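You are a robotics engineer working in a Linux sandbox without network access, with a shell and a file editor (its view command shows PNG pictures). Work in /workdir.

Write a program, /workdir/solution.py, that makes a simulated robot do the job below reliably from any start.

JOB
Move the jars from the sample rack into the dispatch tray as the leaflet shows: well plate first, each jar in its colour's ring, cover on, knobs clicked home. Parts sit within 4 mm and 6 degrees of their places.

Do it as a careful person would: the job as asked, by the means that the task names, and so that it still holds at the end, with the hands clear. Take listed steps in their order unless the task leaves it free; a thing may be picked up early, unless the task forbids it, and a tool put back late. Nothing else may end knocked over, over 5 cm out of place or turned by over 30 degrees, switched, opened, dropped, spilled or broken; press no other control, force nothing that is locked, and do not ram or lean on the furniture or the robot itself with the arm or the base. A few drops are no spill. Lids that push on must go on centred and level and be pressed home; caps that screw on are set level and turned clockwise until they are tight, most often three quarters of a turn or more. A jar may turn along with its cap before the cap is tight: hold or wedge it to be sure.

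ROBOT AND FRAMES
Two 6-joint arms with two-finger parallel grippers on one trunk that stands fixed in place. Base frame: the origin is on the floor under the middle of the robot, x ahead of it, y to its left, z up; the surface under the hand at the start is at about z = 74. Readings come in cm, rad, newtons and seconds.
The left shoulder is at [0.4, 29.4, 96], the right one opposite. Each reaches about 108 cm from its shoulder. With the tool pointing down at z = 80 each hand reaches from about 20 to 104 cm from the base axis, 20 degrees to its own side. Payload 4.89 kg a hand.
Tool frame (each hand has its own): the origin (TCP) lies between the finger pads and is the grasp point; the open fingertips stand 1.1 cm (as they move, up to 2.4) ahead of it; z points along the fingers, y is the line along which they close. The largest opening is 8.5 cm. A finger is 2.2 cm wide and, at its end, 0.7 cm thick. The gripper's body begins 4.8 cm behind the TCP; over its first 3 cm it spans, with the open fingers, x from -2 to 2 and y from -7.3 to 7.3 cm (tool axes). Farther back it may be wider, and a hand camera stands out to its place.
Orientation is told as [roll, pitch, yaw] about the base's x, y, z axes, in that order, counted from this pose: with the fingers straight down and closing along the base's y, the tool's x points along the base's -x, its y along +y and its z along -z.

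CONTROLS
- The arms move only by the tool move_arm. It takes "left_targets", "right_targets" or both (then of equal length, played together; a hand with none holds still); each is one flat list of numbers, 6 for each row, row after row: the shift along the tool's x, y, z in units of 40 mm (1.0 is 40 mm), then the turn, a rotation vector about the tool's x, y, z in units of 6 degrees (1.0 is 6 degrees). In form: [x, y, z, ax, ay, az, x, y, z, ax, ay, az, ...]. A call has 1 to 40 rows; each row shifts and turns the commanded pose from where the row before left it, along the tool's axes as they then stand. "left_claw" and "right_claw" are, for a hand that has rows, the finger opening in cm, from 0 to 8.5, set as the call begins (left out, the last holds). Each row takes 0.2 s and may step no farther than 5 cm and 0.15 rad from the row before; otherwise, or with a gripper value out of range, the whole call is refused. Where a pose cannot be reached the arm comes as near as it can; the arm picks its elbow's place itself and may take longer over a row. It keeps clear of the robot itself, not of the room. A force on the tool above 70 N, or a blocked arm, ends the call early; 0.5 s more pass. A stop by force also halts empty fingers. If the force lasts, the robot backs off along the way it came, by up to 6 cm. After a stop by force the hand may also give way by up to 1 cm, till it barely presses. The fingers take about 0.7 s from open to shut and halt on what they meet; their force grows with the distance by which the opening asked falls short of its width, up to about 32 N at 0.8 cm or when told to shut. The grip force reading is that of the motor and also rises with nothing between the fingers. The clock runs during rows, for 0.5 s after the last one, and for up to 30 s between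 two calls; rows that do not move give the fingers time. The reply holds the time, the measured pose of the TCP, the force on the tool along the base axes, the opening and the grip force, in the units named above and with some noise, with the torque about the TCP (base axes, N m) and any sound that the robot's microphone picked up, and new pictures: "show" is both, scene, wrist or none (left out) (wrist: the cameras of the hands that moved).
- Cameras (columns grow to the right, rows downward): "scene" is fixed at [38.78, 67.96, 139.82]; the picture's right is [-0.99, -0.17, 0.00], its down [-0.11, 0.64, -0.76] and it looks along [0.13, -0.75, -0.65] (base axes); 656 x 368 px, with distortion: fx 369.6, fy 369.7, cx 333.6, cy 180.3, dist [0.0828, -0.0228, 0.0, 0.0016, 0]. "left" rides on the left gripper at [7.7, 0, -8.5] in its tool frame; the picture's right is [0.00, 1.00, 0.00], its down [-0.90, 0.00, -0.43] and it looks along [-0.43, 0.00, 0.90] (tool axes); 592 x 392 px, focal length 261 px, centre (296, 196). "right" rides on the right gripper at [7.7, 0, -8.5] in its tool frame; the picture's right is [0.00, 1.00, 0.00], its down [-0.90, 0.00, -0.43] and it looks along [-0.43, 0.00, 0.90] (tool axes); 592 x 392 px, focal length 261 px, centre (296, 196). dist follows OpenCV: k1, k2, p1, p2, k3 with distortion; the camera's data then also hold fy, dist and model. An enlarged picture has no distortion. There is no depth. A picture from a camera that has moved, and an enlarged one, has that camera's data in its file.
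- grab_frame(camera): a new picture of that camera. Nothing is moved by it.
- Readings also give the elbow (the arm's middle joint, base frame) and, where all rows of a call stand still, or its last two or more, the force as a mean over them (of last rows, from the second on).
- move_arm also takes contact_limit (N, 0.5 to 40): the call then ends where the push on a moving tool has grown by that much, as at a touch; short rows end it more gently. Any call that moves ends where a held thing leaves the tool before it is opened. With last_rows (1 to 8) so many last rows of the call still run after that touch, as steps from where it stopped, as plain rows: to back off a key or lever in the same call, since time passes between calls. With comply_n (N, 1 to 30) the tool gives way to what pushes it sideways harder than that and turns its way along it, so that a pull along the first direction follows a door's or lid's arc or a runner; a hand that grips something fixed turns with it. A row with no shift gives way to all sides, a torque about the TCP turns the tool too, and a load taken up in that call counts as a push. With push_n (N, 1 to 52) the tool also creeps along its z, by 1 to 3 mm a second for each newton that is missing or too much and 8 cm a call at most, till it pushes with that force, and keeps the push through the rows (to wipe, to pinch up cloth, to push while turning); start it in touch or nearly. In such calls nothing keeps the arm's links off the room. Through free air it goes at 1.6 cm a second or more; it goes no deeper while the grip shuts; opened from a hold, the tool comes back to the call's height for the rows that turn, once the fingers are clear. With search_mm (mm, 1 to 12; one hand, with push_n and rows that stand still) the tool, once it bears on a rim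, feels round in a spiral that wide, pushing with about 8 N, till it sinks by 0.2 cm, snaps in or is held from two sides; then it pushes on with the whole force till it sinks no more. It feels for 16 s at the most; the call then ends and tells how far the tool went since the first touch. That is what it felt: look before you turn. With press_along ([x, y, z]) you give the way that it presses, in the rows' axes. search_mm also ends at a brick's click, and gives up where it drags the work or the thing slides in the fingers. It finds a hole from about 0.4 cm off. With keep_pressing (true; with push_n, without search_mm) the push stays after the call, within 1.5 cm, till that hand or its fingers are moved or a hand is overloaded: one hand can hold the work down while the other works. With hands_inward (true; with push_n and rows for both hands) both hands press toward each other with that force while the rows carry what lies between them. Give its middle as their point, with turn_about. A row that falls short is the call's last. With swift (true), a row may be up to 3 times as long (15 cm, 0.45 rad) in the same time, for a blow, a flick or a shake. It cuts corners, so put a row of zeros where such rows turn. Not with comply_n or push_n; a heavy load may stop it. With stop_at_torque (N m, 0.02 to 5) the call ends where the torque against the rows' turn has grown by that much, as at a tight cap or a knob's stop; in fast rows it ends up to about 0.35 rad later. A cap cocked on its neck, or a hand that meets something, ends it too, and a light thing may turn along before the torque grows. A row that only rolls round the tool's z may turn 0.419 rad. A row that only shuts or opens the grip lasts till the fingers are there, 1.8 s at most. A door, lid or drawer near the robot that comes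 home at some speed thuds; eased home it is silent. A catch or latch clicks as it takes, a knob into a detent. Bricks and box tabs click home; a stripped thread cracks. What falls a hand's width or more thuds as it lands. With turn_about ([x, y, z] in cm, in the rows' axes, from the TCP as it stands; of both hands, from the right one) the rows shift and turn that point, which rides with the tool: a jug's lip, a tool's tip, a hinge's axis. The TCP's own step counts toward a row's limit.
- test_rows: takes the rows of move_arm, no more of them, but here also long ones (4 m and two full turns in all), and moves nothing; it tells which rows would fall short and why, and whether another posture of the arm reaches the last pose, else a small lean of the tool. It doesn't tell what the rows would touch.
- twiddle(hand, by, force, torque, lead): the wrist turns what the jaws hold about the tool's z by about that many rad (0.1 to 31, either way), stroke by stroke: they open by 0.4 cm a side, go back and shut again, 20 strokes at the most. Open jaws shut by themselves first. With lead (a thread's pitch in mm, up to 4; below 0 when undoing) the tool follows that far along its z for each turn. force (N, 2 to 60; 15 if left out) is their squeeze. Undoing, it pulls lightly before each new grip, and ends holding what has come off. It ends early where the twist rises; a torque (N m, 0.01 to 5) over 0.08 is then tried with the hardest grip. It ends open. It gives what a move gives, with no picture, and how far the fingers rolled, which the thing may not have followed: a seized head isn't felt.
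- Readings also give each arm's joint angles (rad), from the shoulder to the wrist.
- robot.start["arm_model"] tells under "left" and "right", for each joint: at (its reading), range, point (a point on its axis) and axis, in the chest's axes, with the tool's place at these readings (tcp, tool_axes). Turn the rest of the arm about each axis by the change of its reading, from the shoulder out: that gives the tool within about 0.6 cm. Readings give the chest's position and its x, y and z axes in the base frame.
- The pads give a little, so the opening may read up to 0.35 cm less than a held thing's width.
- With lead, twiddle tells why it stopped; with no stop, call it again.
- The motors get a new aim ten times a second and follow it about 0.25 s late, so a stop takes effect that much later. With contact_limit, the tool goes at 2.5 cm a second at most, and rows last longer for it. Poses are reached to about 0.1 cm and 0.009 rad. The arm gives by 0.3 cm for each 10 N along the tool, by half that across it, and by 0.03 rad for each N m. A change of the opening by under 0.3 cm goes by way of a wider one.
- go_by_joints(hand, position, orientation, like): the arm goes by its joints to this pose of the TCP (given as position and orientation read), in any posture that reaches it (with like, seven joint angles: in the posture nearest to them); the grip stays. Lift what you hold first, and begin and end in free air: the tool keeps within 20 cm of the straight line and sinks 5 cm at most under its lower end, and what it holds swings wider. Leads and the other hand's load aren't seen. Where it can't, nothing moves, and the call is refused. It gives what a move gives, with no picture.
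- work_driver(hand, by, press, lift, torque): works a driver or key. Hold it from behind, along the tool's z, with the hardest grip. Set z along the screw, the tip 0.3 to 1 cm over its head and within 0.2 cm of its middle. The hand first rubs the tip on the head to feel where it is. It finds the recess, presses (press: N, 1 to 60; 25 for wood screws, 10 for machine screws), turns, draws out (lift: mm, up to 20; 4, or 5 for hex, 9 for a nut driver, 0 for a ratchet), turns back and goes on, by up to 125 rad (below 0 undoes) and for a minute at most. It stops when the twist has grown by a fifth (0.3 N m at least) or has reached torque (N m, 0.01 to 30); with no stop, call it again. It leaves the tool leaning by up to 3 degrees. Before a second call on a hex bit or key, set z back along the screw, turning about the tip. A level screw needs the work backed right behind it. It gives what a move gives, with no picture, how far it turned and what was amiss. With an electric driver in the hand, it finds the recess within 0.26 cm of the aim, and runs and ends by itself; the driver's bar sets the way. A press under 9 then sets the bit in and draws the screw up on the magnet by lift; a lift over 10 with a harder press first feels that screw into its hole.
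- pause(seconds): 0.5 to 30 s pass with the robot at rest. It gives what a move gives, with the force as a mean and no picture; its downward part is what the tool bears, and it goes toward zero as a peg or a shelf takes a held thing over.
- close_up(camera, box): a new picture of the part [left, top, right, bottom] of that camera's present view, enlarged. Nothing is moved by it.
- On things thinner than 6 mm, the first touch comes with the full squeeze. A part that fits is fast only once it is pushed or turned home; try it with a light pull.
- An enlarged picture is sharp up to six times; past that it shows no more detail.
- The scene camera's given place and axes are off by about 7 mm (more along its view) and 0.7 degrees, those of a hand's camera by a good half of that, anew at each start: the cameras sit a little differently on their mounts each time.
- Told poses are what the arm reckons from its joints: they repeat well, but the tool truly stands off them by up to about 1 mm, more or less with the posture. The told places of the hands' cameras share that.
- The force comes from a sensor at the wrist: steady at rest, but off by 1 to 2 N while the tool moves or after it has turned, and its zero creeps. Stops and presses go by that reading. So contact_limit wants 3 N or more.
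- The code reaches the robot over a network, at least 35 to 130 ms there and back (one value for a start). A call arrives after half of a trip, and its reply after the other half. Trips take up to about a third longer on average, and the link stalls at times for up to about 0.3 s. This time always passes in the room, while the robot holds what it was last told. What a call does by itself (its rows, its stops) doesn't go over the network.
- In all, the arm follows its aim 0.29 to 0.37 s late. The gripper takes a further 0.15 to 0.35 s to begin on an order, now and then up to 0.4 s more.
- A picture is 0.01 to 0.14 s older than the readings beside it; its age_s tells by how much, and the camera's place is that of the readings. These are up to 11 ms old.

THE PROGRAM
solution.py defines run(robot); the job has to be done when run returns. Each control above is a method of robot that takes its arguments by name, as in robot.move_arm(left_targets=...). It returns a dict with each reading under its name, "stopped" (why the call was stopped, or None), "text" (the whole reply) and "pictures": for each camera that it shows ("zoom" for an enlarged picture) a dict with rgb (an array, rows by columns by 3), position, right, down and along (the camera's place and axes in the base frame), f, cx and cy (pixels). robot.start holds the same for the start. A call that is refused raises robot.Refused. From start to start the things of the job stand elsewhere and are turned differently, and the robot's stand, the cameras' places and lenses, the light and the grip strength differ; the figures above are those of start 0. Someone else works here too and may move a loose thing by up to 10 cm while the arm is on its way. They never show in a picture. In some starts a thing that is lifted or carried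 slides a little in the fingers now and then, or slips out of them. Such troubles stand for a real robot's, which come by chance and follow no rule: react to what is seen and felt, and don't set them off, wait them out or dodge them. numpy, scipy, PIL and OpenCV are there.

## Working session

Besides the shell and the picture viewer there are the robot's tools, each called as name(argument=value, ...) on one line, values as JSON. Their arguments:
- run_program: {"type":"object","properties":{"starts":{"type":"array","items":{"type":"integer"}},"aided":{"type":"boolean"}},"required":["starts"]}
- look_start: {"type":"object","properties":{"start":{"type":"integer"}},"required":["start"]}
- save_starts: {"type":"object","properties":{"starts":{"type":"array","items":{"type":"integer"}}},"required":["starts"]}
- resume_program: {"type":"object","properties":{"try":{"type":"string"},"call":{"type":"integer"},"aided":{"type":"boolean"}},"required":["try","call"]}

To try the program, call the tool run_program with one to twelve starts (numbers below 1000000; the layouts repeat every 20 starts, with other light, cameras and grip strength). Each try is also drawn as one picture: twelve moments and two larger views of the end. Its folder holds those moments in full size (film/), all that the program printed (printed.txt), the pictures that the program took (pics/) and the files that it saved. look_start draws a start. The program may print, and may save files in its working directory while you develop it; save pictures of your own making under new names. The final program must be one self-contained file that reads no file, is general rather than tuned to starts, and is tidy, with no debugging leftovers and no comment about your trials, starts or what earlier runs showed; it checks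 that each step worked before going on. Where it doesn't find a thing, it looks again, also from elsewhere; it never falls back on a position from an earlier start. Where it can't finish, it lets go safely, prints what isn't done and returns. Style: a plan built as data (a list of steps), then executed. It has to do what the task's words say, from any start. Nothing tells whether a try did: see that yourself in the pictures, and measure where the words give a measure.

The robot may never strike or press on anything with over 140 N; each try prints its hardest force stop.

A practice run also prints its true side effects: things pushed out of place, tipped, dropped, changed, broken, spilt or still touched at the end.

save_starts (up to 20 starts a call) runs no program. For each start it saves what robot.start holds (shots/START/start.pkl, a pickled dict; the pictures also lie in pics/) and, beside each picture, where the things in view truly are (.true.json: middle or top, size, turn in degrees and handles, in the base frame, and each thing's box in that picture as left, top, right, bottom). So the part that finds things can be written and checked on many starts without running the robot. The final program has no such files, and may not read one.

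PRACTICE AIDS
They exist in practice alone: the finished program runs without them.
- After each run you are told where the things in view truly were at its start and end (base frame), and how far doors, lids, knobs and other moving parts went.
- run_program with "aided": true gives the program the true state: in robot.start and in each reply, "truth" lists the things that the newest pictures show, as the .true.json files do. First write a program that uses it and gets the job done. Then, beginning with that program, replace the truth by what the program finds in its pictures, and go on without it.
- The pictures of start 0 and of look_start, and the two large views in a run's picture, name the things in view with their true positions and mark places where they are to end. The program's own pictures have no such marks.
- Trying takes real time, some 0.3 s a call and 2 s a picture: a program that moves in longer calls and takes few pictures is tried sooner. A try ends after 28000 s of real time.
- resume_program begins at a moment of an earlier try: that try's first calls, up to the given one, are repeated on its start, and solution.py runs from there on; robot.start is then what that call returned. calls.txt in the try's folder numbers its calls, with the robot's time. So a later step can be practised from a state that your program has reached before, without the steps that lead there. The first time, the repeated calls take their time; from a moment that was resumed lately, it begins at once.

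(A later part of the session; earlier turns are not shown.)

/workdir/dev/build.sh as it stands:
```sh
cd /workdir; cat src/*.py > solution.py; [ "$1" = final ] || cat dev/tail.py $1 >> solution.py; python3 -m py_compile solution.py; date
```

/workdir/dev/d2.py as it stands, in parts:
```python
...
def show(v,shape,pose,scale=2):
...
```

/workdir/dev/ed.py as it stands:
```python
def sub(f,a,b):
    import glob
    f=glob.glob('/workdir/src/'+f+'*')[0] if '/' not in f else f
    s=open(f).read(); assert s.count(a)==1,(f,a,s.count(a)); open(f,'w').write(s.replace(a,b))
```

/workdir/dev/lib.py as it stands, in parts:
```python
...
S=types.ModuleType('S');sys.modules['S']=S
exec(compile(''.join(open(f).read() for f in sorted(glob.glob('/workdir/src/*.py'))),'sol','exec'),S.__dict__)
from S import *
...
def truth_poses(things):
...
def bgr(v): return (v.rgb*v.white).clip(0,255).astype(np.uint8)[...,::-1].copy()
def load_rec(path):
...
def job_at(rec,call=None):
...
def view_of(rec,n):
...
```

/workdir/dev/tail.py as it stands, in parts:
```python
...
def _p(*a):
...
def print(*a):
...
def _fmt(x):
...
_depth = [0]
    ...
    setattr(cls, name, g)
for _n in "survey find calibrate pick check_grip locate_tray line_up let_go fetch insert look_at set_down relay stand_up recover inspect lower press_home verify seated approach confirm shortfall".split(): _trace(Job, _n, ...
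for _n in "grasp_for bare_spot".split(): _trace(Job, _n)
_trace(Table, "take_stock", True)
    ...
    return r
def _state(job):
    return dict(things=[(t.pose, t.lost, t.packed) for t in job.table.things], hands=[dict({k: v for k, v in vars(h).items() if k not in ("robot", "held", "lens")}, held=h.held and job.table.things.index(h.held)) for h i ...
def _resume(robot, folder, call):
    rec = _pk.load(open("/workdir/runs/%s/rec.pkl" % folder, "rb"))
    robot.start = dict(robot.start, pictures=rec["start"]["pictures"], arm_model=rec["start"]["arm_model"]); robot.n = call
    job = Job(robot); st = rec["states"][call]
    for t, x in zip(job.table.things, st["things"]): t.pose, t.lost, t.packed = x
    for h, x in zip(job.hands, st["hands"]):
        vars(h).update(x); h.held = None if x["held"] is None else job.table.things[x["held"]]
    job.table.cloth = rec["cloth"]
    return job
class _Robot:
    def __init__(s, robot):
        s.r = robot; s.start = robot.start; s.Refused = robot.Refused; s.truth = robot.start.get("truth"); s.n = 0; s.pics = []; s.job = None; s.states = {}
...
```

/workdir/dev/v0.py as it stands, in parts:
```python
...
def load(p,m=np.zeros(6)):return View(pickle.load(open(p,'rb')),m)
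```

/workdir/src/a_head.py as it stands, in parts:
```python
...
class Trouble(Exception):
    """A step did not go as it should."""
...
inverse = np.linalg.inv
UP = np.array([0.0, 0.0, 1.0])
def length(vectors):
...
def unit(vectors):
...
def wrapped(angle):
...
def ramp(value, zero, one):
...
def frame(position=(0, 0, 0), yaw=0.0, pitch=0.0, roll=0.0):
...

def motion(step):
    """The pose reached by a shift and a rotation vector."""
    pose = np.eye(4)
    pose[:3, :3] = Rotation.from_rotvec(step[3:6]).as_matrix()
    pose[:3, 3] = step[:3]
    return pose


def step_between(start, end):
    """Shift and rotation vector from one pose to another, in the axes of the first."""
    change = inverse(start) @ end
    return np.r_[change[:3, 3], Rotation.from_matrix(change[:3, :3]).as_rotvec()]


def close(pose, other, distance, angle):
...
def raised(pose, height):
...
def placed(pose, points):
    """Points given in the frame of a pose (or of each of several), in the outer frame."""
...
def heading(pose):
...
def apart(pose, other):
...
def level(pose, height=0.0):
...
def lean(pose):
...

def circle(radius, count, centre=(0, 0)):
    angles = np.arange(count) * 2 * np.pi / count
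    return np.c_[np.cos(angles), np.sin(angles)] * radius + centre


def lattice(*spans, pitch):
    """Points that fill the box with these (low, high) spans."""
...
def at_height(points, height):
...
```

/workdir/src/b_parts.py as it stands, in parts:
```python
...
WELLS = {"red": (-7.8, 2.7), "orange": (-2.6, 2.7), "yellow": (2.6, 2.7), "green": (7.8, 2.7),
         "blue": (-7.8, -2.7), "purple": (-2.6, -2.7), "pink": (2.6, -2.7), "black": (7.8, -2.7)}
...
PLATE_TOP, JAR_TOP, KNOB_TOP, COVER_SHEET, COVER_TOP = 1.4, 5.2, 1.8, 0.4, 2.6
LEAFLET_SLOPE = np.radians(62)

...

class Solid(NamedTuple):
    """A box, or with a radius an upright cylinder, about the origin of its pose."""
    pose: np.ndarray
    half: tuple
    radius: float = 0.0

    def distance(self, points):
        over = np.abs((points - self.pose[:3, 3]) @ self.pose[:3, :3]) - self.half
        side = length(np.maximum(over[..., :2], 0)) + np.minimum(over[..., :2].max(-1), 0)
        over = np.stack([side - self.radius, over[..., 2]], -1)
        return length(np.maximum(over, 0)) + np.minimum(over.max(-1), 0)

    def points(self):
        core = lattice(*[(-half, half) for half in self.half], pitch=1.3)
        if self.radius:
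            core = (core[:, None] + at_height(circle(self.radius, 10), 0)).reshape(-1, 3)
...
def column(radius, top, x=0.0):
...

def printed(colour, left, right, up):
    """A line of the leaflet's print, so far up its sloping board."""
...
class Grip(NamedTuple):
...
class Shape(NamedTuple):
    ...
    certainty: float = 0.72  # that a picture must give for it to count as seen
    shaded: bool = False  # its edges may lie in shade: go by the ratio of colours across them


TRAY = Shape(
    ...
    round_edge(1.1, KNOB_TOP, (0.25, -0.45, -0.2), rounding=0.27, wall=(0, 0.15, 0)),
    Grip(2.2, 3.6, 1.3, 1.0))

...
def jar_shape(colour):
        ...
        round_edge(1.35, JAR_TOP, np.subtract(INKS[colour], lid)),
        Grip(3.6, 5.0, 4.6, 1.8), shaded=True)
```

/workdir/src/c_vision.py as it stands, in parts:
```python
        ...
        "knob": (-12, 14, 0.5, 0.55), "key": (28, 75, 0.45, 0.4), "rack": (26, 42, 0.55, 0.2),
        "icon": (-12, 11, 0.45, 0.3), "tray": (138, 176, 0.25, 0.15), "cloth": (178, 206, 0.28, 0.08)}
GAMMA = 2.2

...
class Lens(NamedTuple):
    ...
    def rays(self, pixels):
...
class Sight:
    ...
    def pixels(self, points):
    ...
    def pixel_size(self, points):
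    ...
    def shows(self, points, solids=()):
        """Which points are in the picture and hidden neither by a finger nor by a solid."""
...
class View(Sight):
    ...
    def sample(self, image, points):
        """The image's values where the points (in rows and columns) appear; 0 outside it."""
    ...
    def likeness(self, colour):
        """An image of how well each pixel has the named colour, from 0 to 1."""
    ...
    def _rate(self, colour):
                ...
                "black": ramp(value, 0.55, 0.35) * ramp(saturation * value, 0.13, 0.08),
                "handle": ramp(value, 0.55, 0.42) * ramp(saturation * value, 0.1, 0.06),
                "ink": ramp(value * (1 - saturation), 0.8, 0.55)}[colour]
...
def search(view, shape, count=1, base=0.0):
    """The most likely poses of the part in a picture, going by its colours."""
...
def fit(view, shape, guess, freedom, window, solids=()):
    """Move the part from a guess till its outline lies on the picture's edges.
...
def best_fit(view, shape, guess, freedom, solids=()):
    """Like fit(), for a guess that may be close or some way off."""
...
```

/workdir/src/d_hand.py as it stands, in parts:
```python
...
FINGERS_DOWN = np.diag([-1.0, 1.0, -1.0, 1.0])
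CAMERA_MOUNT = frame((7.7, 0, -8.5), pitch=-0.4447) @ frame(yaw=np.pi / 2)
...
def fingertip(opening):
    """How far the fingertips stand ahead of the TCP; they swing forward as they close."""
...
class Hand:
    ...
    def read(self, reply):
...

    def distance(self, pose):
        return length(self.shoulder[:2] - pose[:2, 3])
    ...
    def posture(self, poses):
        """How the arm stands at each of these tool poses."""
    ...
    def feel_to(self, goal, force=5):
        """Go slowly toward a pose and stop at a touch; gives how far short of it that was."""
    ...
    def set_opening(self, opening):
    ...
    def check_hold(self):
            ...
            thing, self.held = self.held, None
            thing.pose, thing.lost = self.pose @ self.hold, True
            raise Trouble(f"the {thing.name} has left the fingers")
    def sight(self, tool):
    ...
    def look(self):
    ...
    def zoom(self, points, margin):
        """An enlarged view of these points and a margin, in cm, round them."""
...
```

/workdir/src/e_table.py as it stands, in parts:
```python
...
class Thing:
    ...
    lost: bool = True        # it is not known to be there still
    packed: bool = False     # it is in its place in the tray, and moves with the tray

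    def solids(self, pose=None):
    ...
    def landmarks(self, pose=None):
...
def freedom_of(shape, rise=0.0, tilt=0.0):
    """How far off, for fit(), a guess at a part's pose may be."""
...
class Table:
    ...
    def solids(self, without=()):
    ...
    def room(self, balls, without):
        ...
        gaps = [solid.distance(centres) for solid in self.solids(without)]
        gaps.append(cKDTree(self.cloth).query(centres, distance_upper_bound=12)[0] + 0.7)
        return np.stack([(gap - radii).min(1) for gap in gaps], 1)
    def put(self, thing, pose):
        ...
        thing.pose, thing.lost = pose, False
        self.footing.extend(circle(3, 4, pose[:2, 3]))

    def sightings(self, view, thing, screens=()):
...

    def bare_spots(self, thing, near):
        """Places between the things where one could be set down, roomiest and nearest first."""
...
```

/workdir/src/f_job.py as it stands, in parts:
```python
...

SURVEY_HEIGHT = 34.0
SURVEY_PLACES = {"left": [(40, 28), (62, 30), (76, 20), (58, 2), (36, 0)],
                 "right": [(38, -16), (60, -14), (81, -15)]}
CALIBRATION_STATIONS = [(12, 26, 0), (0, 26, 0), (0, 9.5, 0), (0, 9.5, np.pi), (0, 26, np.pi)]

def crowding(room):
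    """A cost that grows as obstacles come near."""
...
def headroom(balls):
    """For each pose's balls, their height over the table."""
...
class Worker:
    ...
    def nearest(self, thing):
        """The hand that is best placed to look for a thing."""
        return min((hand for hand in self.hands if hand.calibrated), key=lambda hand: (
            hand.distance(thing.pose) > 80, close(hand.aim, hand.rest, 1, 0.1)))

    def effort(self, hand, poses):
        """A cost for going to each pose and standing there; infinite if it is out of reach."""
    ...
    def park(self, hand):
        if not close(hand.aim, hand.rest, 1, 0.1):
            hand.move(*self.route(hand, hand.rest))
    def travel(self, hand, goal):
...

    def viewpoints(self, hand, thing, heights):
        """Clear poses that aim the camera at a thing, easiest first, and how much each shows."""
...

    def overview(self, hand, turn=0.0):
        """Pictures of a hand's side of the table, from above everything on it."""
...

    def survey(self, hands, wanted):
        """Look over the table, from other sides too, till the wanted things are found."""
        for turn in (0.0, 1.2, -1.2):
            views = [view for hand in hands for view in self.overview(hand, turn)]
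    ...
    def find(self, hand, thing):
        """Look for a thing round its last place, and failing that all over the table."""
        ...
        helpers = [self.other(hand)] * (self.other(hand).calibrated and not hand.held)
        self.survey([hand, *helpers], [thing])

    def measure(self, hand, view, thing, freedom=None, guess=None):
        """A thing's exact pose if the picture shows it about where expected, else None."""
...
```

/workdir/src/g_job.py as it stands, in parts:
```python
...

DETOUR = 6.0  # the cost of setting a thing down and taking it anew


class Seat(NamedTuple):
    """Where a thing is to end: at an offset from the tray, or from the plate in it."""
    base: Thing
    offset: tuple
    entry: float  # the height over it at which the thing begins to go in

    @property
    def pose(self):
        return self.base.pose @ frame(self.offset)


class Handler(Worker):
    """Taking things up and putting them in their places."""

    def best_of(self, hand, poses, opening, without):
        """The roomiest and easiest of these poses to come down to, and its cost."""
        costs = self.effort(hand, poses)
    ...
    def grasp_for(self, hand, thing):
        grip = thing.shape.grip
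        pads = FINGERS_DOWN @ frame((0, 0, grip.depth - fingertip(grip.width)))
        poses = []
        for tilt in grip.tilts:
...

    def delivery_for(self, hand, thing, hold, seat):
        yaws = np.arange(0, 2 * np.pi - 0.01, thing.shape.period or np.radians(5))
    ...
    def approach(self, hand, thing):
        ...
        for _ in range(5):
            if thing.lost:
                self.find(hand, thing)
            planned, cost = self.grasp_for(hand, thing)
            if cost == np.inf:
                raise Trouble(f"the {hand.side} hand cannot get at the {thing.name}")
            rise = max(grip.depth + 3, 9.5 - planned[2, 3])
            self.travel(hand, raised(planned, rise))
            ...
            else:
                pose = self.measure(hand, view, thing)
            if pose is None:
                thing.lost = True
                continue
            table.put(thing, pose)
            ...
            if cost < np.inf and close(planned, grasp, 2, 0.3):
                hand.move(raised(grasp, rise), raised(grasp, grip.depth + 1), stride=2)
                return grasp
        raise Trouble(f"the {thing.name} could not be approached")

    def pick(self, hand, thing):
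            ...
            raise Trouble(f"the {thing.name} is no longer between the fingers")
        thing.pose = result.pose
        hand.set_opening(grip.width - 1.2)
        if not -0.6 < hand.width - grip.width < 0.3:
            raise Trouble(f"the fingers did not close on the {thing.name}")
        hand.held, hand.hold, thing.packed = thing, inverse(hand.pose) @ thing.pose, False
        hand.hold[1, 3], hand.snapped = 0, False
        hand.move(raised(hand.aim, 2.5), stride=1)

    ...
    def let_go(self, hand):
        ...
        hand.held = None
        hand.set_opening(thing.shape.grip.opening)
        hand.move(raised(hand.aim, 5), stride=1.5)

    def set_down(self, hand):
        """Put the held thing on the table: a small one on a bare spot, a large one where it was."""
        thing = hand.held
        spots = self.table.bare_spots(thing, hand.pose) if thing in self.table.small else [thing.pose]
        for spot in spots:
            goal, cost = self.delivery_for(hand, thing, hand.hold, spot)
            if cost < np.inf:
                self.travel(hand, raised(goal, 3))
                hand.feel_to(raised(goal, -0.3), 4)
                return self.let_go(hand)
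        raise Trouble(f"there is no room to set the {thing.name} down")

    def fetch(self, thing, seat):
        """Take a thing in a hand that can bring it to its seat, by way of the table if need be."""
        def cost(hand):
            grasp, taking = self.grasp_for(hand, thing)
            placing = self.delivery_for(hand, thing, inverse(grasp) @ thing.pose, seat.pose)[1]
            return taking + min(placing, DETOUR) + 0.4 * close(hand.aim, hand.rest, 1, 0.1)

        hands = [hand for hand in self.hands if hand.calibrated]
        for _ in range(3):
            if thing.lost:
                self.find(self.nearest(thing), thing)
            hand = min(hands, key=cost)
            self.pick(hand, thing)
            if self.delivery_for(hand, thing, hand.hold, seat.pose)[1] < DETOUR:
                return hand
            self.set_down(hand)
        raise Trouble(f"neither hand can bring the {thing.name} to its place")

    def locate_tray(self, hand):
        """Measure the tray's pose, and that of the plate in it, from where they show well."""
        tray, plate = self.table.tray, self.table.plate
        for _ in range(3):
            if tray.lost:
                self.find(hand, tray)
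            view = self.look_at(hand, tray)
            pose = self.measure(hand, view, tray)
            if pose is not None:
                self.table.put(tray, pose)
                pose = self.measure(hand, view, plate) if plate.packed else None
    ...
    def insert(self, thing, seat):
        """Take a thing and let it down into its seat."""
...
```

```bash
cd /workdir; cat > /tmp/d.py <<'EOF'
import sys; sys.path.insert(0,'/workdir/dev')
from lib import *
rec=load_rec('runs/018_start20')
seen={}
for p in rec['pics'][-6:]:
    for x in p['truth']: seen[x['name'],tuple(np.round(x['centre'],0))]=x
for x in seen.values():
    if 'jar' in x['name'] or 'knob' in x['name']: print({k:v for k,v in x.items() if k!='box'})
ims=[bgr(view_of(rec,p['n'])) for p in rec['pics'][-6:]]; print([p['n'] for p in rec['pics'][-6:]])
cv2.imwrite('view/a.png',np.vstack([np.hstack(ims[:3]),np.hstack(ims[3:])]))
EOF
python3 /tmp/d.py
```

```text
{'name': 'red powder jar', 'centre': [85.9, -25.4, 76.6], 'size': [3.6, 3.6, 5.2], 'yaw': -96.0, 'tilt': 0, 'foot_top_z': [74.0, 79.2]}
{'name': 'orange powder jar', 'centre': [63.8, -23.4, 77.0], 'size': [3.6, 3.6, 5.2], 'yaw': -120.0, 'tilt': 0, 'foot_top_z': [74.4, 79.6]}
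{'name': 'yellow powder jar', 'centre': [69.0, -19.2, 77.0], 'size': [3.6, 3.6, 5.2], 'yaw': -55.0, 'tilt': 65, 'foot_top_z': [74.0, 80.0]}
{'name': 'green powder jar', 'centre': [40.6, -25.7, 75.7], 'size': [3.6, 3.6, 5.2], 'yaw': 173.0, 'tilt': 88, 'foot_top_z': [73.2, 78.3]}
{'name': 'blue powder jar', 'centre': [69.3, -24.1, 77.0], 'size': [3.6, 3.6, 5.2], 'yaw': -96.0, 'tilt': 0, 'foot_top_z': [74.4, 79.6]}
{'name': 'purple powder jar', 'centre': [64.3, -17.9, 77.0], 'size': [3.6, 3.6, 5.2], 'yaw': -28.0, 'tilt': 0, 'foot_top_z': [74.4, 79.6]}
{'name': 'pink powder jar', 'centre': [56.5, -16.4, 77.2], 'size': [3.6, 3.6, 5.2], 'yaw': -118.0, 'tilt': 87, 'foot_top_z': [74.9, 79.5]}
{'name': 'black powder jar', 'centre': [48.4, 3.8, 77.6], 'size': [3.6, 3.6, 5.2], 'yaw': -40.0, 'tilt': 79, 'foot_top_z': [74.6, 80.6]}
{'name': 'jar cover', 'centre': [66.5, 2.3, 75.3], 'size': [25.8, 9.6, 2.6], 'yaw': -86.0, 'tilt': 0, 'foot_top_z': [74.0, 76.6]}
{'name': 'press knob', 'centre': [52.3, -16.6, 76.3], 'size': [2.2, 2.2, 1.8], 'yaw': 52.0, 'tilt': 163, 'foot_top_z': [75.0, 77.6]}
{'name': 'press knob', 'centre': [30.5, -10.4, 75.0], 'size': [2.2, 2.2, 1.8], 'yaw': -132.0, 'tilt': 81, 'foot_top_z': [73.4, 76.6]}
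[160, 162, 164, 166, 168, 170]
```

View /workdir/view/a.png

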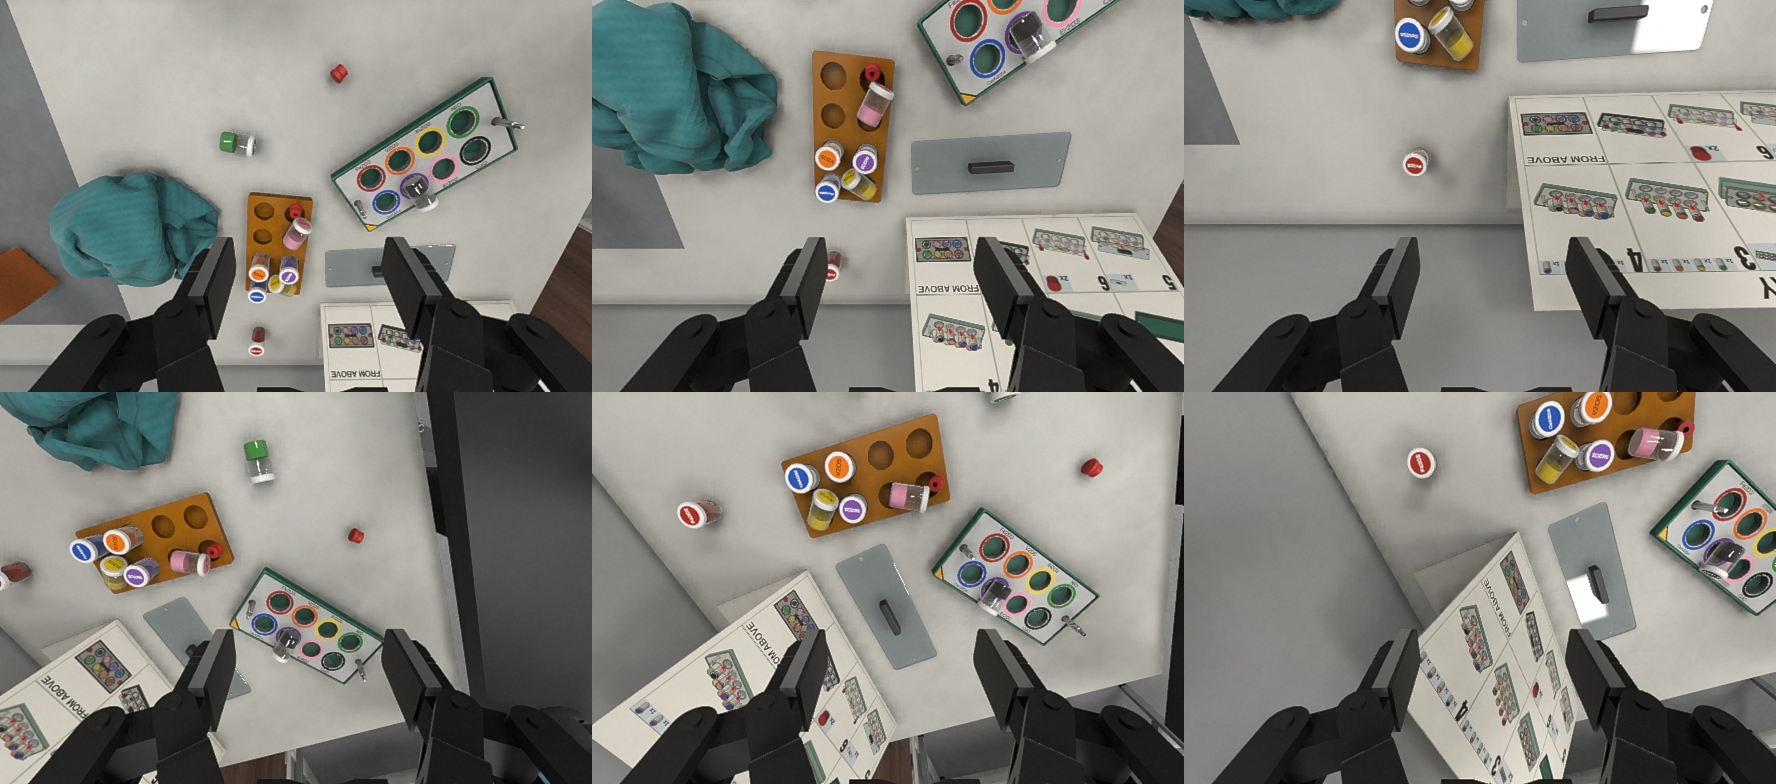

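```bash
cd /workdir && cat > /tmp/d.py <<'EOF'
import sys; sys.path.insert(0,'/workdir/dev')
from lib import *
import collections
res=collections.defaultdict(list); crops=collections.defaultdict(list)
for run in ('012_start8','012_start10','016_start1','016_start2','016_start7','016_start9','016_start12','016_start20','011_start5','011_start6'):
    rec=load_rec('runs/'+run)
    for p in rec['pics']:
        if p['kind']!='grab_frame' or p['held'] in ('well plate','cover'): continue
        v=view_of(rec,p['n']); tr=truth_poses(p['truth'])
        sol={c:column(1.8,5.2)._replace(pose=tr[c][0]@frame((0,0,2.6))) for c in WELLS if c in tr}
        for c in sol:
            T=tr[c][0]
            if T[2,3]>0.1: continue
            P=placed(T,[[0,0,1.2]]); slant=length(v.eye[:2]-T[:2,3])/v.eye[2]
            if slant>0.75 and v.shows(P,[s for k,s in sol.items() if k!=c])[0]:
                res[c].append(v.sample(np.dstack(v._hsv),P[None]).ravel())
                x,y=v.pixels(placed(T,[[0,0,2.6]]))[0].astype(int); h=int(4/v.pixel_size(P))
                if h<x<592-h and h<y<392-h: crops[c].append((h,cv2.resize(bgr(v)[y-h:y+h,x-h:x+h],(190,190),interpolation=cv2.INTER_CUBIC)))
for c,x in res.items():
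    x=np.array(x); 
    if c=='red': x[:,0]=(x[:,0]+180)%360-180
    print(c,len(x),np.percentile(x,[10,50,90],axis=0).T.round(2).tolist())
cv2.imwrite('view/a.png',np.hstack([max(crops[c],key=lambda a:a[0])[1] for c in WELLS if crops[c]]))
rec=load_rec('runs/018_start20')
for n,px in ((164,(100,225)),(164,(300,227)),(162,(150,305)),(160,(200,365))):
    v=view_of(rec,n); r=v.camera[:3,:3]@v.lens.rays(np.array(px,float)); print(v.eye-r*v.eye[2]/r[2])
print(job_at(rec).table.leaflet.pose)
for i in range(20):
    th=sum((json.load(open(f'/workdir/shots/{i}/pics/000_{c}.true.json'))['things'] for c in ('scene','left','right')),[])
    L=[t for t in th if t['name']=='leaflet']; C=[t for t in th if 'shirt' in t['name']][0]
    print(i,L and (round(L[0]['centre'][0]-C['centre'][0],1),L[0]['yaw']), round(max(t['centre'][0] for t in th if 'jar' in t['name'] or 'knob' in t['name'])-C['centre'][0],1),end='; ')
EOF
python3 /tmp/d.py
```

```text
red 34 [[3.05, 4.73, 7.06], [0.29, 0.39, 0.45], [0.44, 0.56, 0.65]]
green 33 [[109.93, 116.77, 122.89], [0.15, 0.28, 0.34], [0.46, 0.5, 0.59]]
pink 46 [[336.98, 338.67, 341.88], [0.24, 0.27, 0.32], [0.63, 0.78, 0.87]]
purple 25 [[266.67, 269.61, 275.4], [0.24, 0.3, 0.35], [0.5, 0.6, 0.68]]
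orange 18 [[17.73, 19.78, 20.91], [0.44, 0.56, 0.66], [0.64, 0.7, 0.77]]
blue 24 [[98.29, 226.94, 228.44], [0.17, 0.44, 0.53], [0.32, 0.56, 0.65]]
black 30 [[16.54, 81.45, 203.16], [0.01, 0.03, 0.06], [0.28, 0.35, 0.43]]
yellow 18 [[45.6, 46.64, 48.23], [0.43, 0.49, 0.6], [0.66, 0.75, 0.82]]
[ 99.62  -52.687   0.   ]
[100.067 -14.727   0.   ]
[ 99.577 -47.156   0.   ]
[ 99.261 -41.383   0.   ]
[[ 0.026  1.     0.    76.202]
 [-1.     0.026 -0.     9.705]
 [-0.     0.     1.     0.   ]
 [ 0.     0.     0.     1.   ]]
0 (28.8, -89.0) 26.6; 1 [] 27.3; 2 [] 31.4; 3 (29.5, -88.0) 25.0; 4 (29.4, -90.0) 22.5; 5 (28.4, -94.0) 22.5; 6 (29.7, -92.0) 26.5; 7 (27.7, -92.0) 22.4; 8 (29.4, -85.0) 21.7; 9 (30.1, -89.0) 31.9; 10 (27.6, -90.0) 22.5; 11 (29.6, -88.0) 23.1; 12 [] 22.8; 13 [] 27.4; 14 (31.0, -89.0) 19.9; 15 (28.6, -95.0) 28.7; 16 (30.0, -88.0) 29.2; 17 (28.3, -88.0) 23.6; 18 (29.6, -89.0) 26.4; 19 (29.6, -92.0) 20.7; 
```

View /workdir/view/a.png

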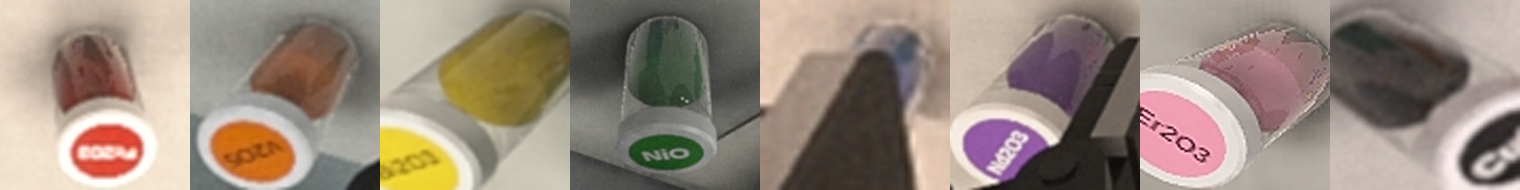

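```bash
cd /workdir && cat > /tmp/e1.py <<'EOF'
import sys; sys.path.insert(0,'dev')
from ed import sub
def cut(f,a,b,new):
    import glob
    f=glob.glob('/workdir/src/'+f+'*')[0]; s=open(f).read(); i=s.index(a); j=s.index(b,i) if b else len(s)
    open(f,'w').write(s[:i]+new+s[j:])
cut('a_','def motion(','def step_between','''def motion(step):
    """The pose reached by a shift and a rotation vector (or by each of several)."""
    pose = np.zeros(step.shape[:-1] + (4, 4)) + np.eye(4)
    pose[..., :3, :3] = Rotation.from_rotvec(step[..., 3:6]).as_matrix()
    pose[..., :3, 3] = step[..., :3]
    return pose


''')
sub('a_','''def circle(''','''def standing(pose):
    """Whether a part with this pose is upright on the table or in the rack."""
    return lean(pose) < 0.1 and pose[2, 3] < 0.6


def circle(''')
sub('b_','''class Solid(NamedTuple):''','''class Skin(NamedTuple):
    """Points all over a surface of one colour, with normals as long as their share of its area."""
    colour: str
    points: np.ndarray
    normals: np.ndarray


class Solid(NamedTuple):''')
sub('b_','''def printed(''','''def revolved(colour, pitch, *profile):
    """The skin of a round body with this profile of (radius, height), from the foot upward."""
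    points, normals = [], []
    for start, run in zip(profile, np.diff(profile, axis=0)):
        count = int(length(run) / pitch) + 1
        for radius, height in start + np.outer(np.arange(0.5, count) / count, run):
            around = circle(1, int(2 * np.pi * radius / pitch) + 3)
            points.append(at_height(radius * around, height))
            normals.append(at_height(run[1] * around, -run[0]) * 2 * np.pi * radius / count / len(around))
    return Skin(colour, np.concatenate(points), np.concatenate(normals))


def printed(''')
sub('b_','''ratio of colours across them
''','''ratio of colours across them
    skins: tuple = ()  # by which it is known from any side, the most striking one first
''')
sub('b_','''    Grip(2.2, 3.6, 1.3, 1.0))''','''    Grip(2.2, 3.6, 1.3, 1.0),
    skins=(revolved("red shade", 0.22, (0, 0), (0.95, 0), (1.1, 1.2), (1.1, 1.6), (0.92, KNOB_TOP),
                    (0, KNOB_TOP)),))''')
sub('b_','''Grip(3.6, 5.0, 4.6, 1.8), shaded=True)''','''Grip(3.6, 5.0, 4.6, 1.8), shaded=True,
        skins=(revolved(colour + " powder", 0.45, (0, 0.2), (1.5, 0.2), (1.5, 2.6), (0, 2.6)),
               revolved("white", 0.45, (1.8, 4.3), (1.8, JAR_TOP), (1.35, JAR_TOP)),
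               revolved(colour, 0.3, (1.35, JAR_TOP), (0, JAR_TOP))))''')
sub('c_','''"cloth": (178, 206, 0.28, 0.08)}
''','''"cloth": (178, 206, 0.28, 0.08),
        "red shade": (-12, 14, 0.5, 0.15), "red powder": (-12, 13, 0.3, 0.25),
        "orange powder": (13, 24, 0.4, 0.35), "yellow powder": (41, 75, 0.35, 0.35),
        "green powder": (90, 138, 0.2, 0.25), "blue powder": (208, 243, 0.25, 0.2),
        "purple powder": (247, 293, 0.2, 0.25), "pink powder": (297, 354, 0.16, 0.4)}
''')
sub('c_','''                "handle": ramp''','''                "black powder": ramp(value, 0.55, 0.4) * ramp(saturation, 0.3, 0.15),
                "handle": ramp''')
s=open('src/c_vision.py').read().rstrip('\n')+'''


def leaning_fit(view, shape):
    """The best fit of a flat part that may lean or lie on other things."""
    freedom = freedom_of(shape, 2, 0.3)
    results = [fit(view, shape, pose @ frame(pitch=pitch, roll=roll), freedom, 1.0)
               for base in (0.0, 2.0, 4.0, 6.5) for pose in search(view, shape, 2, base)
               for pitch, roll in product((0, -0.2, 0.2), (0, -0.45, 0.45))]
    likely = sorted(results, key=lambda result: -result.support * result.shown)[:5]
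    return max((best_fit(view, shape, result.pose, freedom) for result in likely),
               key=lambda result: result.support * result.shown, default=None)


def prominence(view, colour, points):
    """How much of a blob of this colour shows at each point, and whether the point is in view."""
    scale = view.lens.focal / view.eye[2]
    thick = cv2.morphologyEx(view.likeness(colour) * view.unobstructed, cv2.MORPH_OPEN,
                             np.ones((int(0.4 * scale) * 2 + 1,) * 2))
    blobs = cv2.GaussianBlur(thick, (0, 0), 0.5 * scale) - cv2.GaussianBlur(thick, (0, 0), 3 * scale)
    return (view.sample(np.maximum(blobs, 0), points),
            view.sample(cv2.erode(view.unobstructed, np.ones((9, 9))), points))


def attitude(views, shape, spot):
    """The pose near a spot at which a small part's colours best fill those in the pictures.

    Also gives the share of its coloured surface at which they then show.
    """
    layers = [(view, skin, 0.9 if skin.colour == "white" else 0.45)
              for view, skin in product(views, shape.skins)]
    images = [cv2.GaussianBlur((view.likeness(skin.colour) - neutral) * view.unobstructed, (0, 0),
                               0.1 / view.pixel_size(spot)) for view, skin, neutral in layers]

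    def tally(poses):
        merit, coloured, whole = 0, 0, 0
        for (view, skin, neutral), image in zip(layers, images):
            areas = np.maximum(unit(view.eye - spot) @ poses[:, :3, :3] @ skin.normals.T, 0)
            gain = (areas * view.sample(image, placed(poses, skin.points))).sum(1)
            merit = merit + gain
            if skin.colour != "white":
                coloured, whole = coloured + gain + neutral * areas.sum(1), whole + areas.sum(1)
        return merit, coloured / whole

    chance = np.random.default_rng(0)
    middles = [skin.points.mean(0) for skin in shape.skins if skin.colour != "white"]
    poses = np.array([frame(spot, 2.4 * index, pitch) @ frame(-middle) for middle in middles
                      for index, pitch in enumerate(np.arccos(np.linspace(-1, 1, 150)))])
    poses, pivot = poses[np.argsort(-tally(poses)[0])[:120:2]], frame(middles[0])
    for size in np.geomspace(0.5, 0.02, 20):
        steps = chance.normal(size=(12, 6)) * size * [1, 1, 1, 0.6, 0.6, 0]
        trials = poses[:, None] @ pivot @ motion(np.r_[np.zeros((1, 6)), steps, -steps]) @ inverse(pivot)
        merits = tally(trials.reshape(-1, 4, 4))[0].reshape(len(poses), -1)
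        kept = np.argsort(-merits.max(1))[:int(0.9 * len(poses)) + 1]
        poses = trials[kept, merits[kept].argmax(1)]
    return poses[0], tally(poses[:1])[1][0]


'''
open('src/c_vision.py','w').write(s)
sub('e_','''    packed: bool = False ''','''    fallen: bool = False     # it may lie any way up, and on top of other things
    home: np.ndarray = None  # where it last stood on the table
    packed: bool = False ''')
sub('e_','''        gaps.append(cKDTree''','''        if not self.leaflet.lost:  # keep in front of its back, where the table ends
            gaps.append(self.leaflet.pose[0, 3] + LEAFLET_DEPTH - centres[..., 0])
        gaps.append(cKDTree''')
sub('b_','LEAFLET_SLOPE = np.radians(62)','LEAFLET_SLOPE, LEAFLET_DEPTH = np.radians(62), 21.0')
sub('e_','''        self.footing.extend(circle(3, 4, pose[:2, 3]))
''','''        if standing(pose):
            thing.home = pose
            self.footing.extend(circle(3, 4, pose[:2, 3]))
''')
sub('e_','''    def bare_spots(''','''    def blobs(self, views, thing):
        """Places outside the other things at which the pictures agree on this one's colour."""
        points = np.stack([at_height(lattice((15, 110), (-55, 65), pitch=0.65), height)
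                           for height in np.arange(1, 9, 0.65)])
        colour = thing.shape.skins[0].colour
        votes, voters = np.sum([prominence(view, colour, points) for view in views], axis=0)
        ratings = votes / np.maximum(voters + 0.5, 2.5)
        points, ratings = points[ratings > 0.3], ratings[ratings > 0.3]
        for solid in self.solids([thing]):
            ratings *= ramp(solid.distance(points), -0.6, 0.6)
        for _ in range(3):
            if ratings.max(initial=0) > 0.3:
                spot = points[ratings.argmax()]
                ratings[length(points - spot) < 4] = 0
                yield spot

    def bare_spots(''')
cut('f_','    def viewpoints(','    def overview(','''    def viewpoints(self, hand, thing, landmarks, heights, earlier):
        """Clear poses that aim the camera at landmarks, best first, and how many of them each shows."""
        middle = landmarks.mean(0)
        aims = hand.lens.rays(hand.lens.size * PICTURE_AIMS)
        poses, costs = [], []
        for turn, tilt, aim, height in product(range(12), (0, -0.35, 0.3), range(len(aims)), heights):
            yaw = heading(hand.aim @ FINGERS_DOWN) + turn * np.pi / 6
            tool = frame(yaw=yaw, pitch=tilt) @ FINGERS_DOWN
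            camera = tool @ CAMERA_MOUNT
            ray = camera[:3, :3] @ aims[aim]
            tool[:3, 3] = middle + ray * height / ray[2] - camera[:3, 3]
            novelty = min((length(unit(middle - view.eye) - ray) for view in earlier), default=0)
            poses.append(tool)
            costs.append(0.03 * aim + 0.01 * height - 2.5 * novelty)
        poses = np.array(poses)
        costs = costs + self.effort(hand, poses)
        for index in np.argsort(costs)[:np.isfinite(costs).sum()]:
            balls = hand.balls(poses[index, None], hand.width, with_load=True)
            if self.table.room(balls, [hand.held]).min() > 3 and balls[..., 2].min() > 8:
                screens = self.table.screens(hand, thing, poses[index])
                yield poses[index], hand.sight(poses[index]).shows(landmarks, screens).mean()

    def face(self, hand, thing, landmarks, heights, earlier=()):
        """Go where the camera sees the landmarks well, from another side than the earlier views."""
        best, most = None, 0.3
        for pose, shown in self.viewpoints(hand, thing, landmarks, heights, earlier):
            if shown > most + 0.03:
                best, most = pose, shown
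            if most > 0.85:
                break
        if best is None:
            raise Trouble(f"the {hand.side} hand cannot get a view of the {thing.name}")
        self.travel(hand, best)

    def look_at(self, hand, thing, heights=(24, 32), earlier=()):
        self.face(hand, thing, thing.landmarks(), heights, earlier)
        return hand.look()

''')
sub('f_','CALIBRATION_STATIONS = [','PICTURE_AIMS = np.array([(0.5, 0.36), (0.5, 0.2), (0.3, 0.28), (0.7, 0.28), (0.5, 0.48)])\nCALIBRATION_STATIONS = [')
sub('f_','''        self.survey([hand, *helpers], [thing])

''','''        thing.fallen = bool(thing.shape.grip)
        self.survey([hand, *helpers], [thing], SURVEY_TURNS[:1] if thing.fallen else SURVEY_TURNS)
        thing.fallen = False

    def places_of(self, thing):
        """Spots where a small thing's colour shows: round its last place, then all over the table."""
        if thing.pose is not None:
            hand, views = self.nearest(thing), []
            for _ in range(3):
                self.face(hand, thing, at_height(thing.pose[None, :2, 3], 4), (30,), views)
                views.append(hand.look())
            yield from self.table.blobs(views, thing)
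        views = [view for hand in self.hands if hand.calibrated for view in self.overview(hand)]
        yield from self.table.blobs(views, thing)

    def find_fallen(self, thing):
        """Find a small thing whichever way it lies, by looking at it closely from several sides."""
        margin = 1 + 2 * thing.shape.solids[0].half[2]
        for spot in self.places_of(thing):
            thing.pose = frame(spot)
            hand, views = self.nearest(thing), []
            for _ in range(4):
                self.face(hand, thing, spot[None] + UP, (20, 27), views)
                views.append(hand.zoom(spot[None], margin))
            pose, share = attitude(views, thing.shape, spot)
            if share > 0.7:
                return self.table.put(thing, pose)
        raise Trouble(f"not found: {thing.name}")

    def find_leaning(self, thing):
        """Find a flat part that may have come to rest on other things."""
        hand, views = self.nearest(thing), []
        thing.pose = level(thing.pose)
        for _ in range(4):
            views.append(self.look_at(hand, thing, (38, 32), views))
            result = leaning_fit(views[-1], thing.shape)
            if result and result.support > 0.72 and result.shown > 0.7:
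                return self.table.put(thing, result.pose)
        self.find(hand, thing)

''')
sub('f_','''    def survey(self, hands, wanted):''','''    def survey(self, hands, wanted, turns=SURVEY_TURNS):''')
sub('f_','for turn in (0.0, 1.2, -1.2):','for turn in turns:')
sub('f_','SURVEY_HEIGHT = 34.0\n','SURVEY_HEIGHT = 34.0\nSURVEY_TURNS = (0.0, 1.2, -1.2)\n')
sub('d_','''            thing.pose, thing.lost = self.pose @ self.hold, True''','''            thing.pose, thing.lost, thing.fallen = self.pose @ self.hold, True, True''')
cut('g_','    def best_of(','    def delivery_for','''    def best_of(self, hand, poses, opening, without, costs=0.0):
        """The roomiest and easiest of these poses to come down to, and its cost."""
        costs = costs + self.effort(hand, poses)
        costs[hand.posture(raised(poses, 9)).slack < 0] = np.inf
        if apart(hand.aim, poses[0]) < 7:  # once there, turn only for a clear gain
            costs += [not close(hand.aim, pose, np.inf, 0.15) for pose in poses]
        usable = np.isfinite(costs)
        if not usable.any():
            return poses[0], np.inf
        there, above = (hand.balls(raised(poses[usable], rise), opening) for rise in (0, 4))
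        room = np.minimum(self.table.room(there, without), self.table.room(above, without))
        clear = (room.min(1) > 0.05) & (headroom(there) > 0)
        costs[usable] += np.where(clear, 2 * crowding(room), np.inf)
        return poses[costs.argmin()], costs.min()

    def grasp_for(self, hand, thing):
        grip = thing.shape.grip
        poses = [thing.pose @ grasp_at(grip, yaw, tilt) for tilt in grip.tilts for yaw in grip.yaws]
        return self.best_of(hand, np.array(poses), grip.opening, [thing])

    def rescue_for(self, hand, thing):
        """A grasp of a small thing that lies anyhow, from as near to its top as may be."""
        grip, tilted = thing.shape.grip, lean(thing.pose)
        poses, costs = [], []
        for slope, side, yaw in product(grip.tilts, (-1, 1), grip.yaws):
            tilt, depth = side * (tilted + slope), grip.depth
            if np.sin(tilted) > 0.4:
                depth = (grip.width / 2 - 0.25 - 1.1 * abs(np.sin(slope))) / np.cos(slope)
            height = grip.height if tilted < 2.3 else 0.6
            for share in (1, 0.5):
                pose = thing.pose @ grasp_at(grip._replace(height=height, depth=share * depth), yaw, tilt)
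                if pose[2, 2] < -0.75 and abs(pose[2, 1]) < 0.3:
                    poses.append(pose)
                    costs.append(2.2 * max(abs(wrapped(tilt)) - STEEPEST, 0) + 3 * abs(pose[2, 1]) - share)
        return self.best_of(hand, np.array(poses), grip.opening, [thing], np.array(costs))

''')
sub('g_','''DETOUR = 6.0  # the cost of setting a thing down and taking it anew

''','''DETOUR = 6.0  # the cost of setting a thing down and taking it anew
STEEPEST = np.radians(54)  # that the hand leans to set a thing down


def grasp_at(grip, yaw, tilt):
    """The tool's pose in the frame of the part that it holds."""
    corner = grip.depth * np.cos(tilt) + 1.1 * abs(np.sin(tilt))
    pads = frame((0, 0, max(grip.height, corner + 0.25)), yaw, tilt)
    return pads @ FINGERS_DOWN @ frame((0, 0, grip.depth - fingertip(grip.width)))


def resting(shape, hold):
    """The table's pose in the tool's frame once a held part is down, as upright as it can be put."""
    back, axis = -hold[2, :3], hold[1, :3]
    excess = np.copysign(max(np.arccos(np.clip(back[2], -1, 1)) - STEEPEST, 0), axis @ np.cross(UP, back))
    ground = motion(np.r_[0, 0, 0, excess * axis])
    return hold @ ground @ frame(UP * (shape.solids[0].points() @ ground[:3, 2]).min())

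''')
sub('g_','''                pose = self.measure(hand, view, thing)
            if pose is None:
                thing.lost = True
                continue''','''                freedom = None if thing.pose[2, 3] == 0 else freedom_of(thing.shape, 0.5, 0.05)
                pose = self.measure(hand, view, thing, freedom)
            if pose is None:
                thing.lost = True
                continue''')
sub('g_','''raised(grasp, grip.depth + 1), stride=2)''','''frame((grip.depth + 1) * pose[:3, 2]) @ grasp, stride=2)''')
sub('g_','''        raise Trouble(f"the {thing.name} could not be approached")''','''        thing.fallen = True
        raise Trouble(f"the {thing.name} could not be approached")''')
sub('g_','''            if cost == np.inf:
                raise Trouble(f"the {hand.side} hand cannot get at the {thing.name}")
            rise''','''            if cost == np.inf:
                break
            rise''')
sub('g_','''        thing.pose = result.pose
        hand.set_opening(grip.width - 1.2)
''','''        thing.pose = result.pose
        self.lift(hand, thing)

    def lift(self, hand, thing):
        grip = thing.shape.grip
        hand.set_opening(grip.width - 1.2)
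''')
sub('g_','''        grip = thing.shape.grip
        hand.set_opening(grip.opening)
        if hand.feel''','''        hand.set_opening(thing.shape.grip.opening)
        if hand.feel''')
cut('g_','    def set_down(','    def fetch(','''    def set_down(self, hand):
        """Put the held thing on the table: a small one on a bare spot, a large one where it was."""
        thing = hand.held
        spots = self.table.bare_spots(thing, hand.pose) if thing in self.table.small else [thing.home]
        for spot in spots:
            goal, cost = self.delivery_for(hand, thing, resting(thing.shape, hand.hold), spot)
            if cost < DETOUR or cost < np.inf and spot is spots[-1]:
                self.travel(hand, raised(goal, 3))
                hand.feel_to(raised(goal, -0.4), 4)
                return self.let_go(hand)
        raise Trouble(f"there is no room to set the {thing.name} down")

    def stand_up(self, thing):
        """Take a small thing from where it has fallen and put it on the table, more upright."""
        offers = [(*self.rescue_for(hand, thing), hand) for hand in self.hands if hand.calibrated]
        grasp, cost, hand = min(offers, key=lambda offer: offer[1] + 1.5 * offer[2].parked)
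        if cost == np.inf:
            raise Trouble(f"neither hand can get at the fallen {thing.name}")
        hand.set_opening(thing.shape.grip.opening)
        self.travel(hand, raised(grasp, 4.5))
        if hand.feel_to(grasp, 4) > 0.8:
            raise Trouble(f"the fingers met something above the {thing.name}")
        self.lift(hand, thing)
        self.set_down(hand)

    def retrieve(self, thing):
        """Find a thing that has fallen, and see to it that it can be taken in the usual way."""
        for _ in range(4):
            thing.lost = True
            if thing in self.table.small:
                self.find_fallen(thing)
            else:
                self.find_leaning(thing)
            if thing not in self.table.small or standing(thing.pose):
                thing.fallen = False
                return
            self.stand_up(thing)
        raise Trouble(f"the {thing.name} could not be stood up")

''')
sub('g_','''            if thing.lost:
                self.find(self.nearest(thing), thing)
''','''            if thing.fallen:
                self.retrieve(thing)
            elif thing.lost:
                self.find(self.nearest(thing), thing)
''')
sub('g_','0.4 * close(hand.aim, hand.rest, 1, 0.1)','0.4 * hand.parked')
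sub('f_','''key=lambda hand: (
            hand.distance(thing.pose) > 80, close(hand.aim, hand.rest, 1, 0.1)))''','''
                   key=lambda hand: max(hand.distance(thing.pose), 62) + 8 * hand.parked)''')
sub('f_','if hand.calibrated), \n','if hand.calibrated),\n')
sub('f_','if not close(hand.aim, hand.rest, 1, 0.1):','if not hand.parked:')
sub('d_','''    def distance(self, pose):''','''    @property
    def parked(self):
        return close(self.aim, self.rest, 1, 0.1)

    def distance(self, pose):''')
sub('dev/tail.py','relay stand_up recover inspect','stand_up retrieve find_fallen find_leaning')
sub('dev/tail.py','"grasp_for bare_spot"','"grasp_for rescue_for"')
sub('dev/tail.py','def _state(job):','''_att = attitude
def attitude(*a):
    r = _att(*a); _p("  " * _depth[0] + "  attitude", _fmt(a[0]), a[2], "-> middle", placed(r[0], a[1].solids[0].pose[:3, 3]), "axis", r[0][:3, 2], "lean %.0f share %.2f" % (np.degrees(lean(r[0])), r[1])); return r
def _state(job):''')
sub('dev/tail.py','''    job.table.cloth = rec["cloth"]
''','''    job.table.cloth = rec["cloth"]
    for t in job.table.things:
        if not t.lost: job.table.put(t, t.pose)
''')
open('dev/ed.py','a').write('''def cut(f,a,b,new):
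    import glob
    f=glob.glob('/workdir/src/'+f+'*')[0]; s=open(f).read(); i=s.index(a); j=s.index(b,i) if b else len(s)
    open(f,'w').write(s[:i]+new+s[j:])
''')
EOF
python3 /tmp/e1.py
cat > /tmp/d.py <<'EOF'
import sys; sys.path.insert(0,'/workdir/dev')
from lib import *
rec=load_rec('runs/018_start20'); job=job_at(rec); T=job.table
vs=[view_of(rec,n) for n in (160,162,164,166,168,170)]
fall=[T.jars[c] for c in 'red pink black green yellow'.split()]+T.knobs
for t in fall: t.lost=True
for t in fall:
    t0=time.time(); sp=list(T.blobs(vs,t)); print(t.name,sp,'%.1f'%(time.time()-t0))
    for s in sp:
        t0=time.time(); p,sh=attitude([v for v in vs if v.shows(s[None])[0]],t.shape,s); print('    ',placed(p,t.shape.solids[0].pose[:3,3]),p[:3,2],'lean %.0f share %.2f t %.1f'%(np.degrees(lean(p)),sh,time.time()-t0))
EOF
python3 /tmp/d.py
```

```text
red jar [array([ 52.483, -16.73 ,   2.95 ]), array([ 30.51 , -10.243,   1.   ]), array([ 86.088, -25.162,   1.   ])] 0.5
     [ 52.448 -15.173   2.034] [-0.096  0.994 -0.056] lean 93 share 0.51 t 2.6
     [30.256 -9.884 -1.351] [ 0.152 -0.252  0.956] lean 17 share 0.58 t 1.6
     [ 87.176 -26.767   0.19 ] [-0.05  -0.997  0.052] lean 87 share 0.64 t 3.1
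pink jar [array([ 57.653, -17.378,   2.95 ]), array([ 56.361, -17.378,   6.85 ])] 0.3
     [ 56.659 -16.454   3.122] [-0.861  0.509 -0.002] lean 90 share 0.81 t 2.3
     [ 56.643 -16.464   3.173] [-0.86   0.51  -0.008] lean 90 share 0.81 t 1.8
black jar [array([47.959,  2.73 ,  2.95 ]), array([102.891, -32.297,   4.9  ]), array([106.122, -33.595,   2.3  ])] 0.2
     [47.308  3.669  1.885] [-0.18   0.519 -0.836] lean 147 share 0.69 t 1.8
     [105.061 -34.537   2.103] [-0.401 -0.916 -0.016] lean 91 share 0.50 t 1.0
     [103.294 -39.03    3.403] [-0.451  0.736 -0.506] lean 120 share 0.13 t 0.4
green jar [array([ 40.85 , -27.108,   1.65 ]), array([ 39.558, -26.459,   5.55 ])] 0.3
     [ 40.208 -28.506   0.899] [-0.214 -0.974  0.069] lean 86 share 0.88 t 0.7
     [ 40.361 -27.306   1.448] [-0.13   0.168  0.977] lean 12 share 0.80 t 0.7
yellow jar [array([ 69.932, -18.027,   2.95 ]), array([ 67.347, -20.622,   4.9  ])] 0.3
     [ 69.11  -19.115   3.018] [-0.707 -0.593  0.384] lean 67 share 0.75 t 2.1
     [ 69.078 -19.164   3.004] [-0.707 -0.578  0.409] lean 66 share 0.75 t 2.7
knob [array([ 52.483, -16.73 ,   2.95 ]), array([ 30.51 , -10.243,   1.   ]), array([ 30.51 , -11.541,   4.9  ])] 0.3
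     [ 52.345 -16.65    2.346] [-0.377 -0.071 -0.923] lean 157 share 0.85 t 3.1
     [ 30.48  -10.355   0.738] [ 0.702 -0.712 -0.015] lean 91 share 0.85 t 1.8
     [ 30.499 -10.379   0.874] [ 0.668 -0.721 -0.184] lean 101 share 0.86 t 1.8
knob [array([ 52.483, -16.73 ,   2.95 ]), array([ 30.51 , -10.243,   1.   ]), array([ 30.51 , -11.541,   4.9  ])] 0.3
     [ 52.345 -16.65    2.346] [-0.377 -0.071 -0.923] lean 157 share 0.85 t 2.9
     [ 30.48  -10.355   0.738] [ 0.702 -0.712 -0.015] lean 91 share 0.85 t 1.7
     [ 30.499 -10.379   0.874] [ 0.668 -0.721 -0.184] lean 101 share 0.86 t 1.7
```

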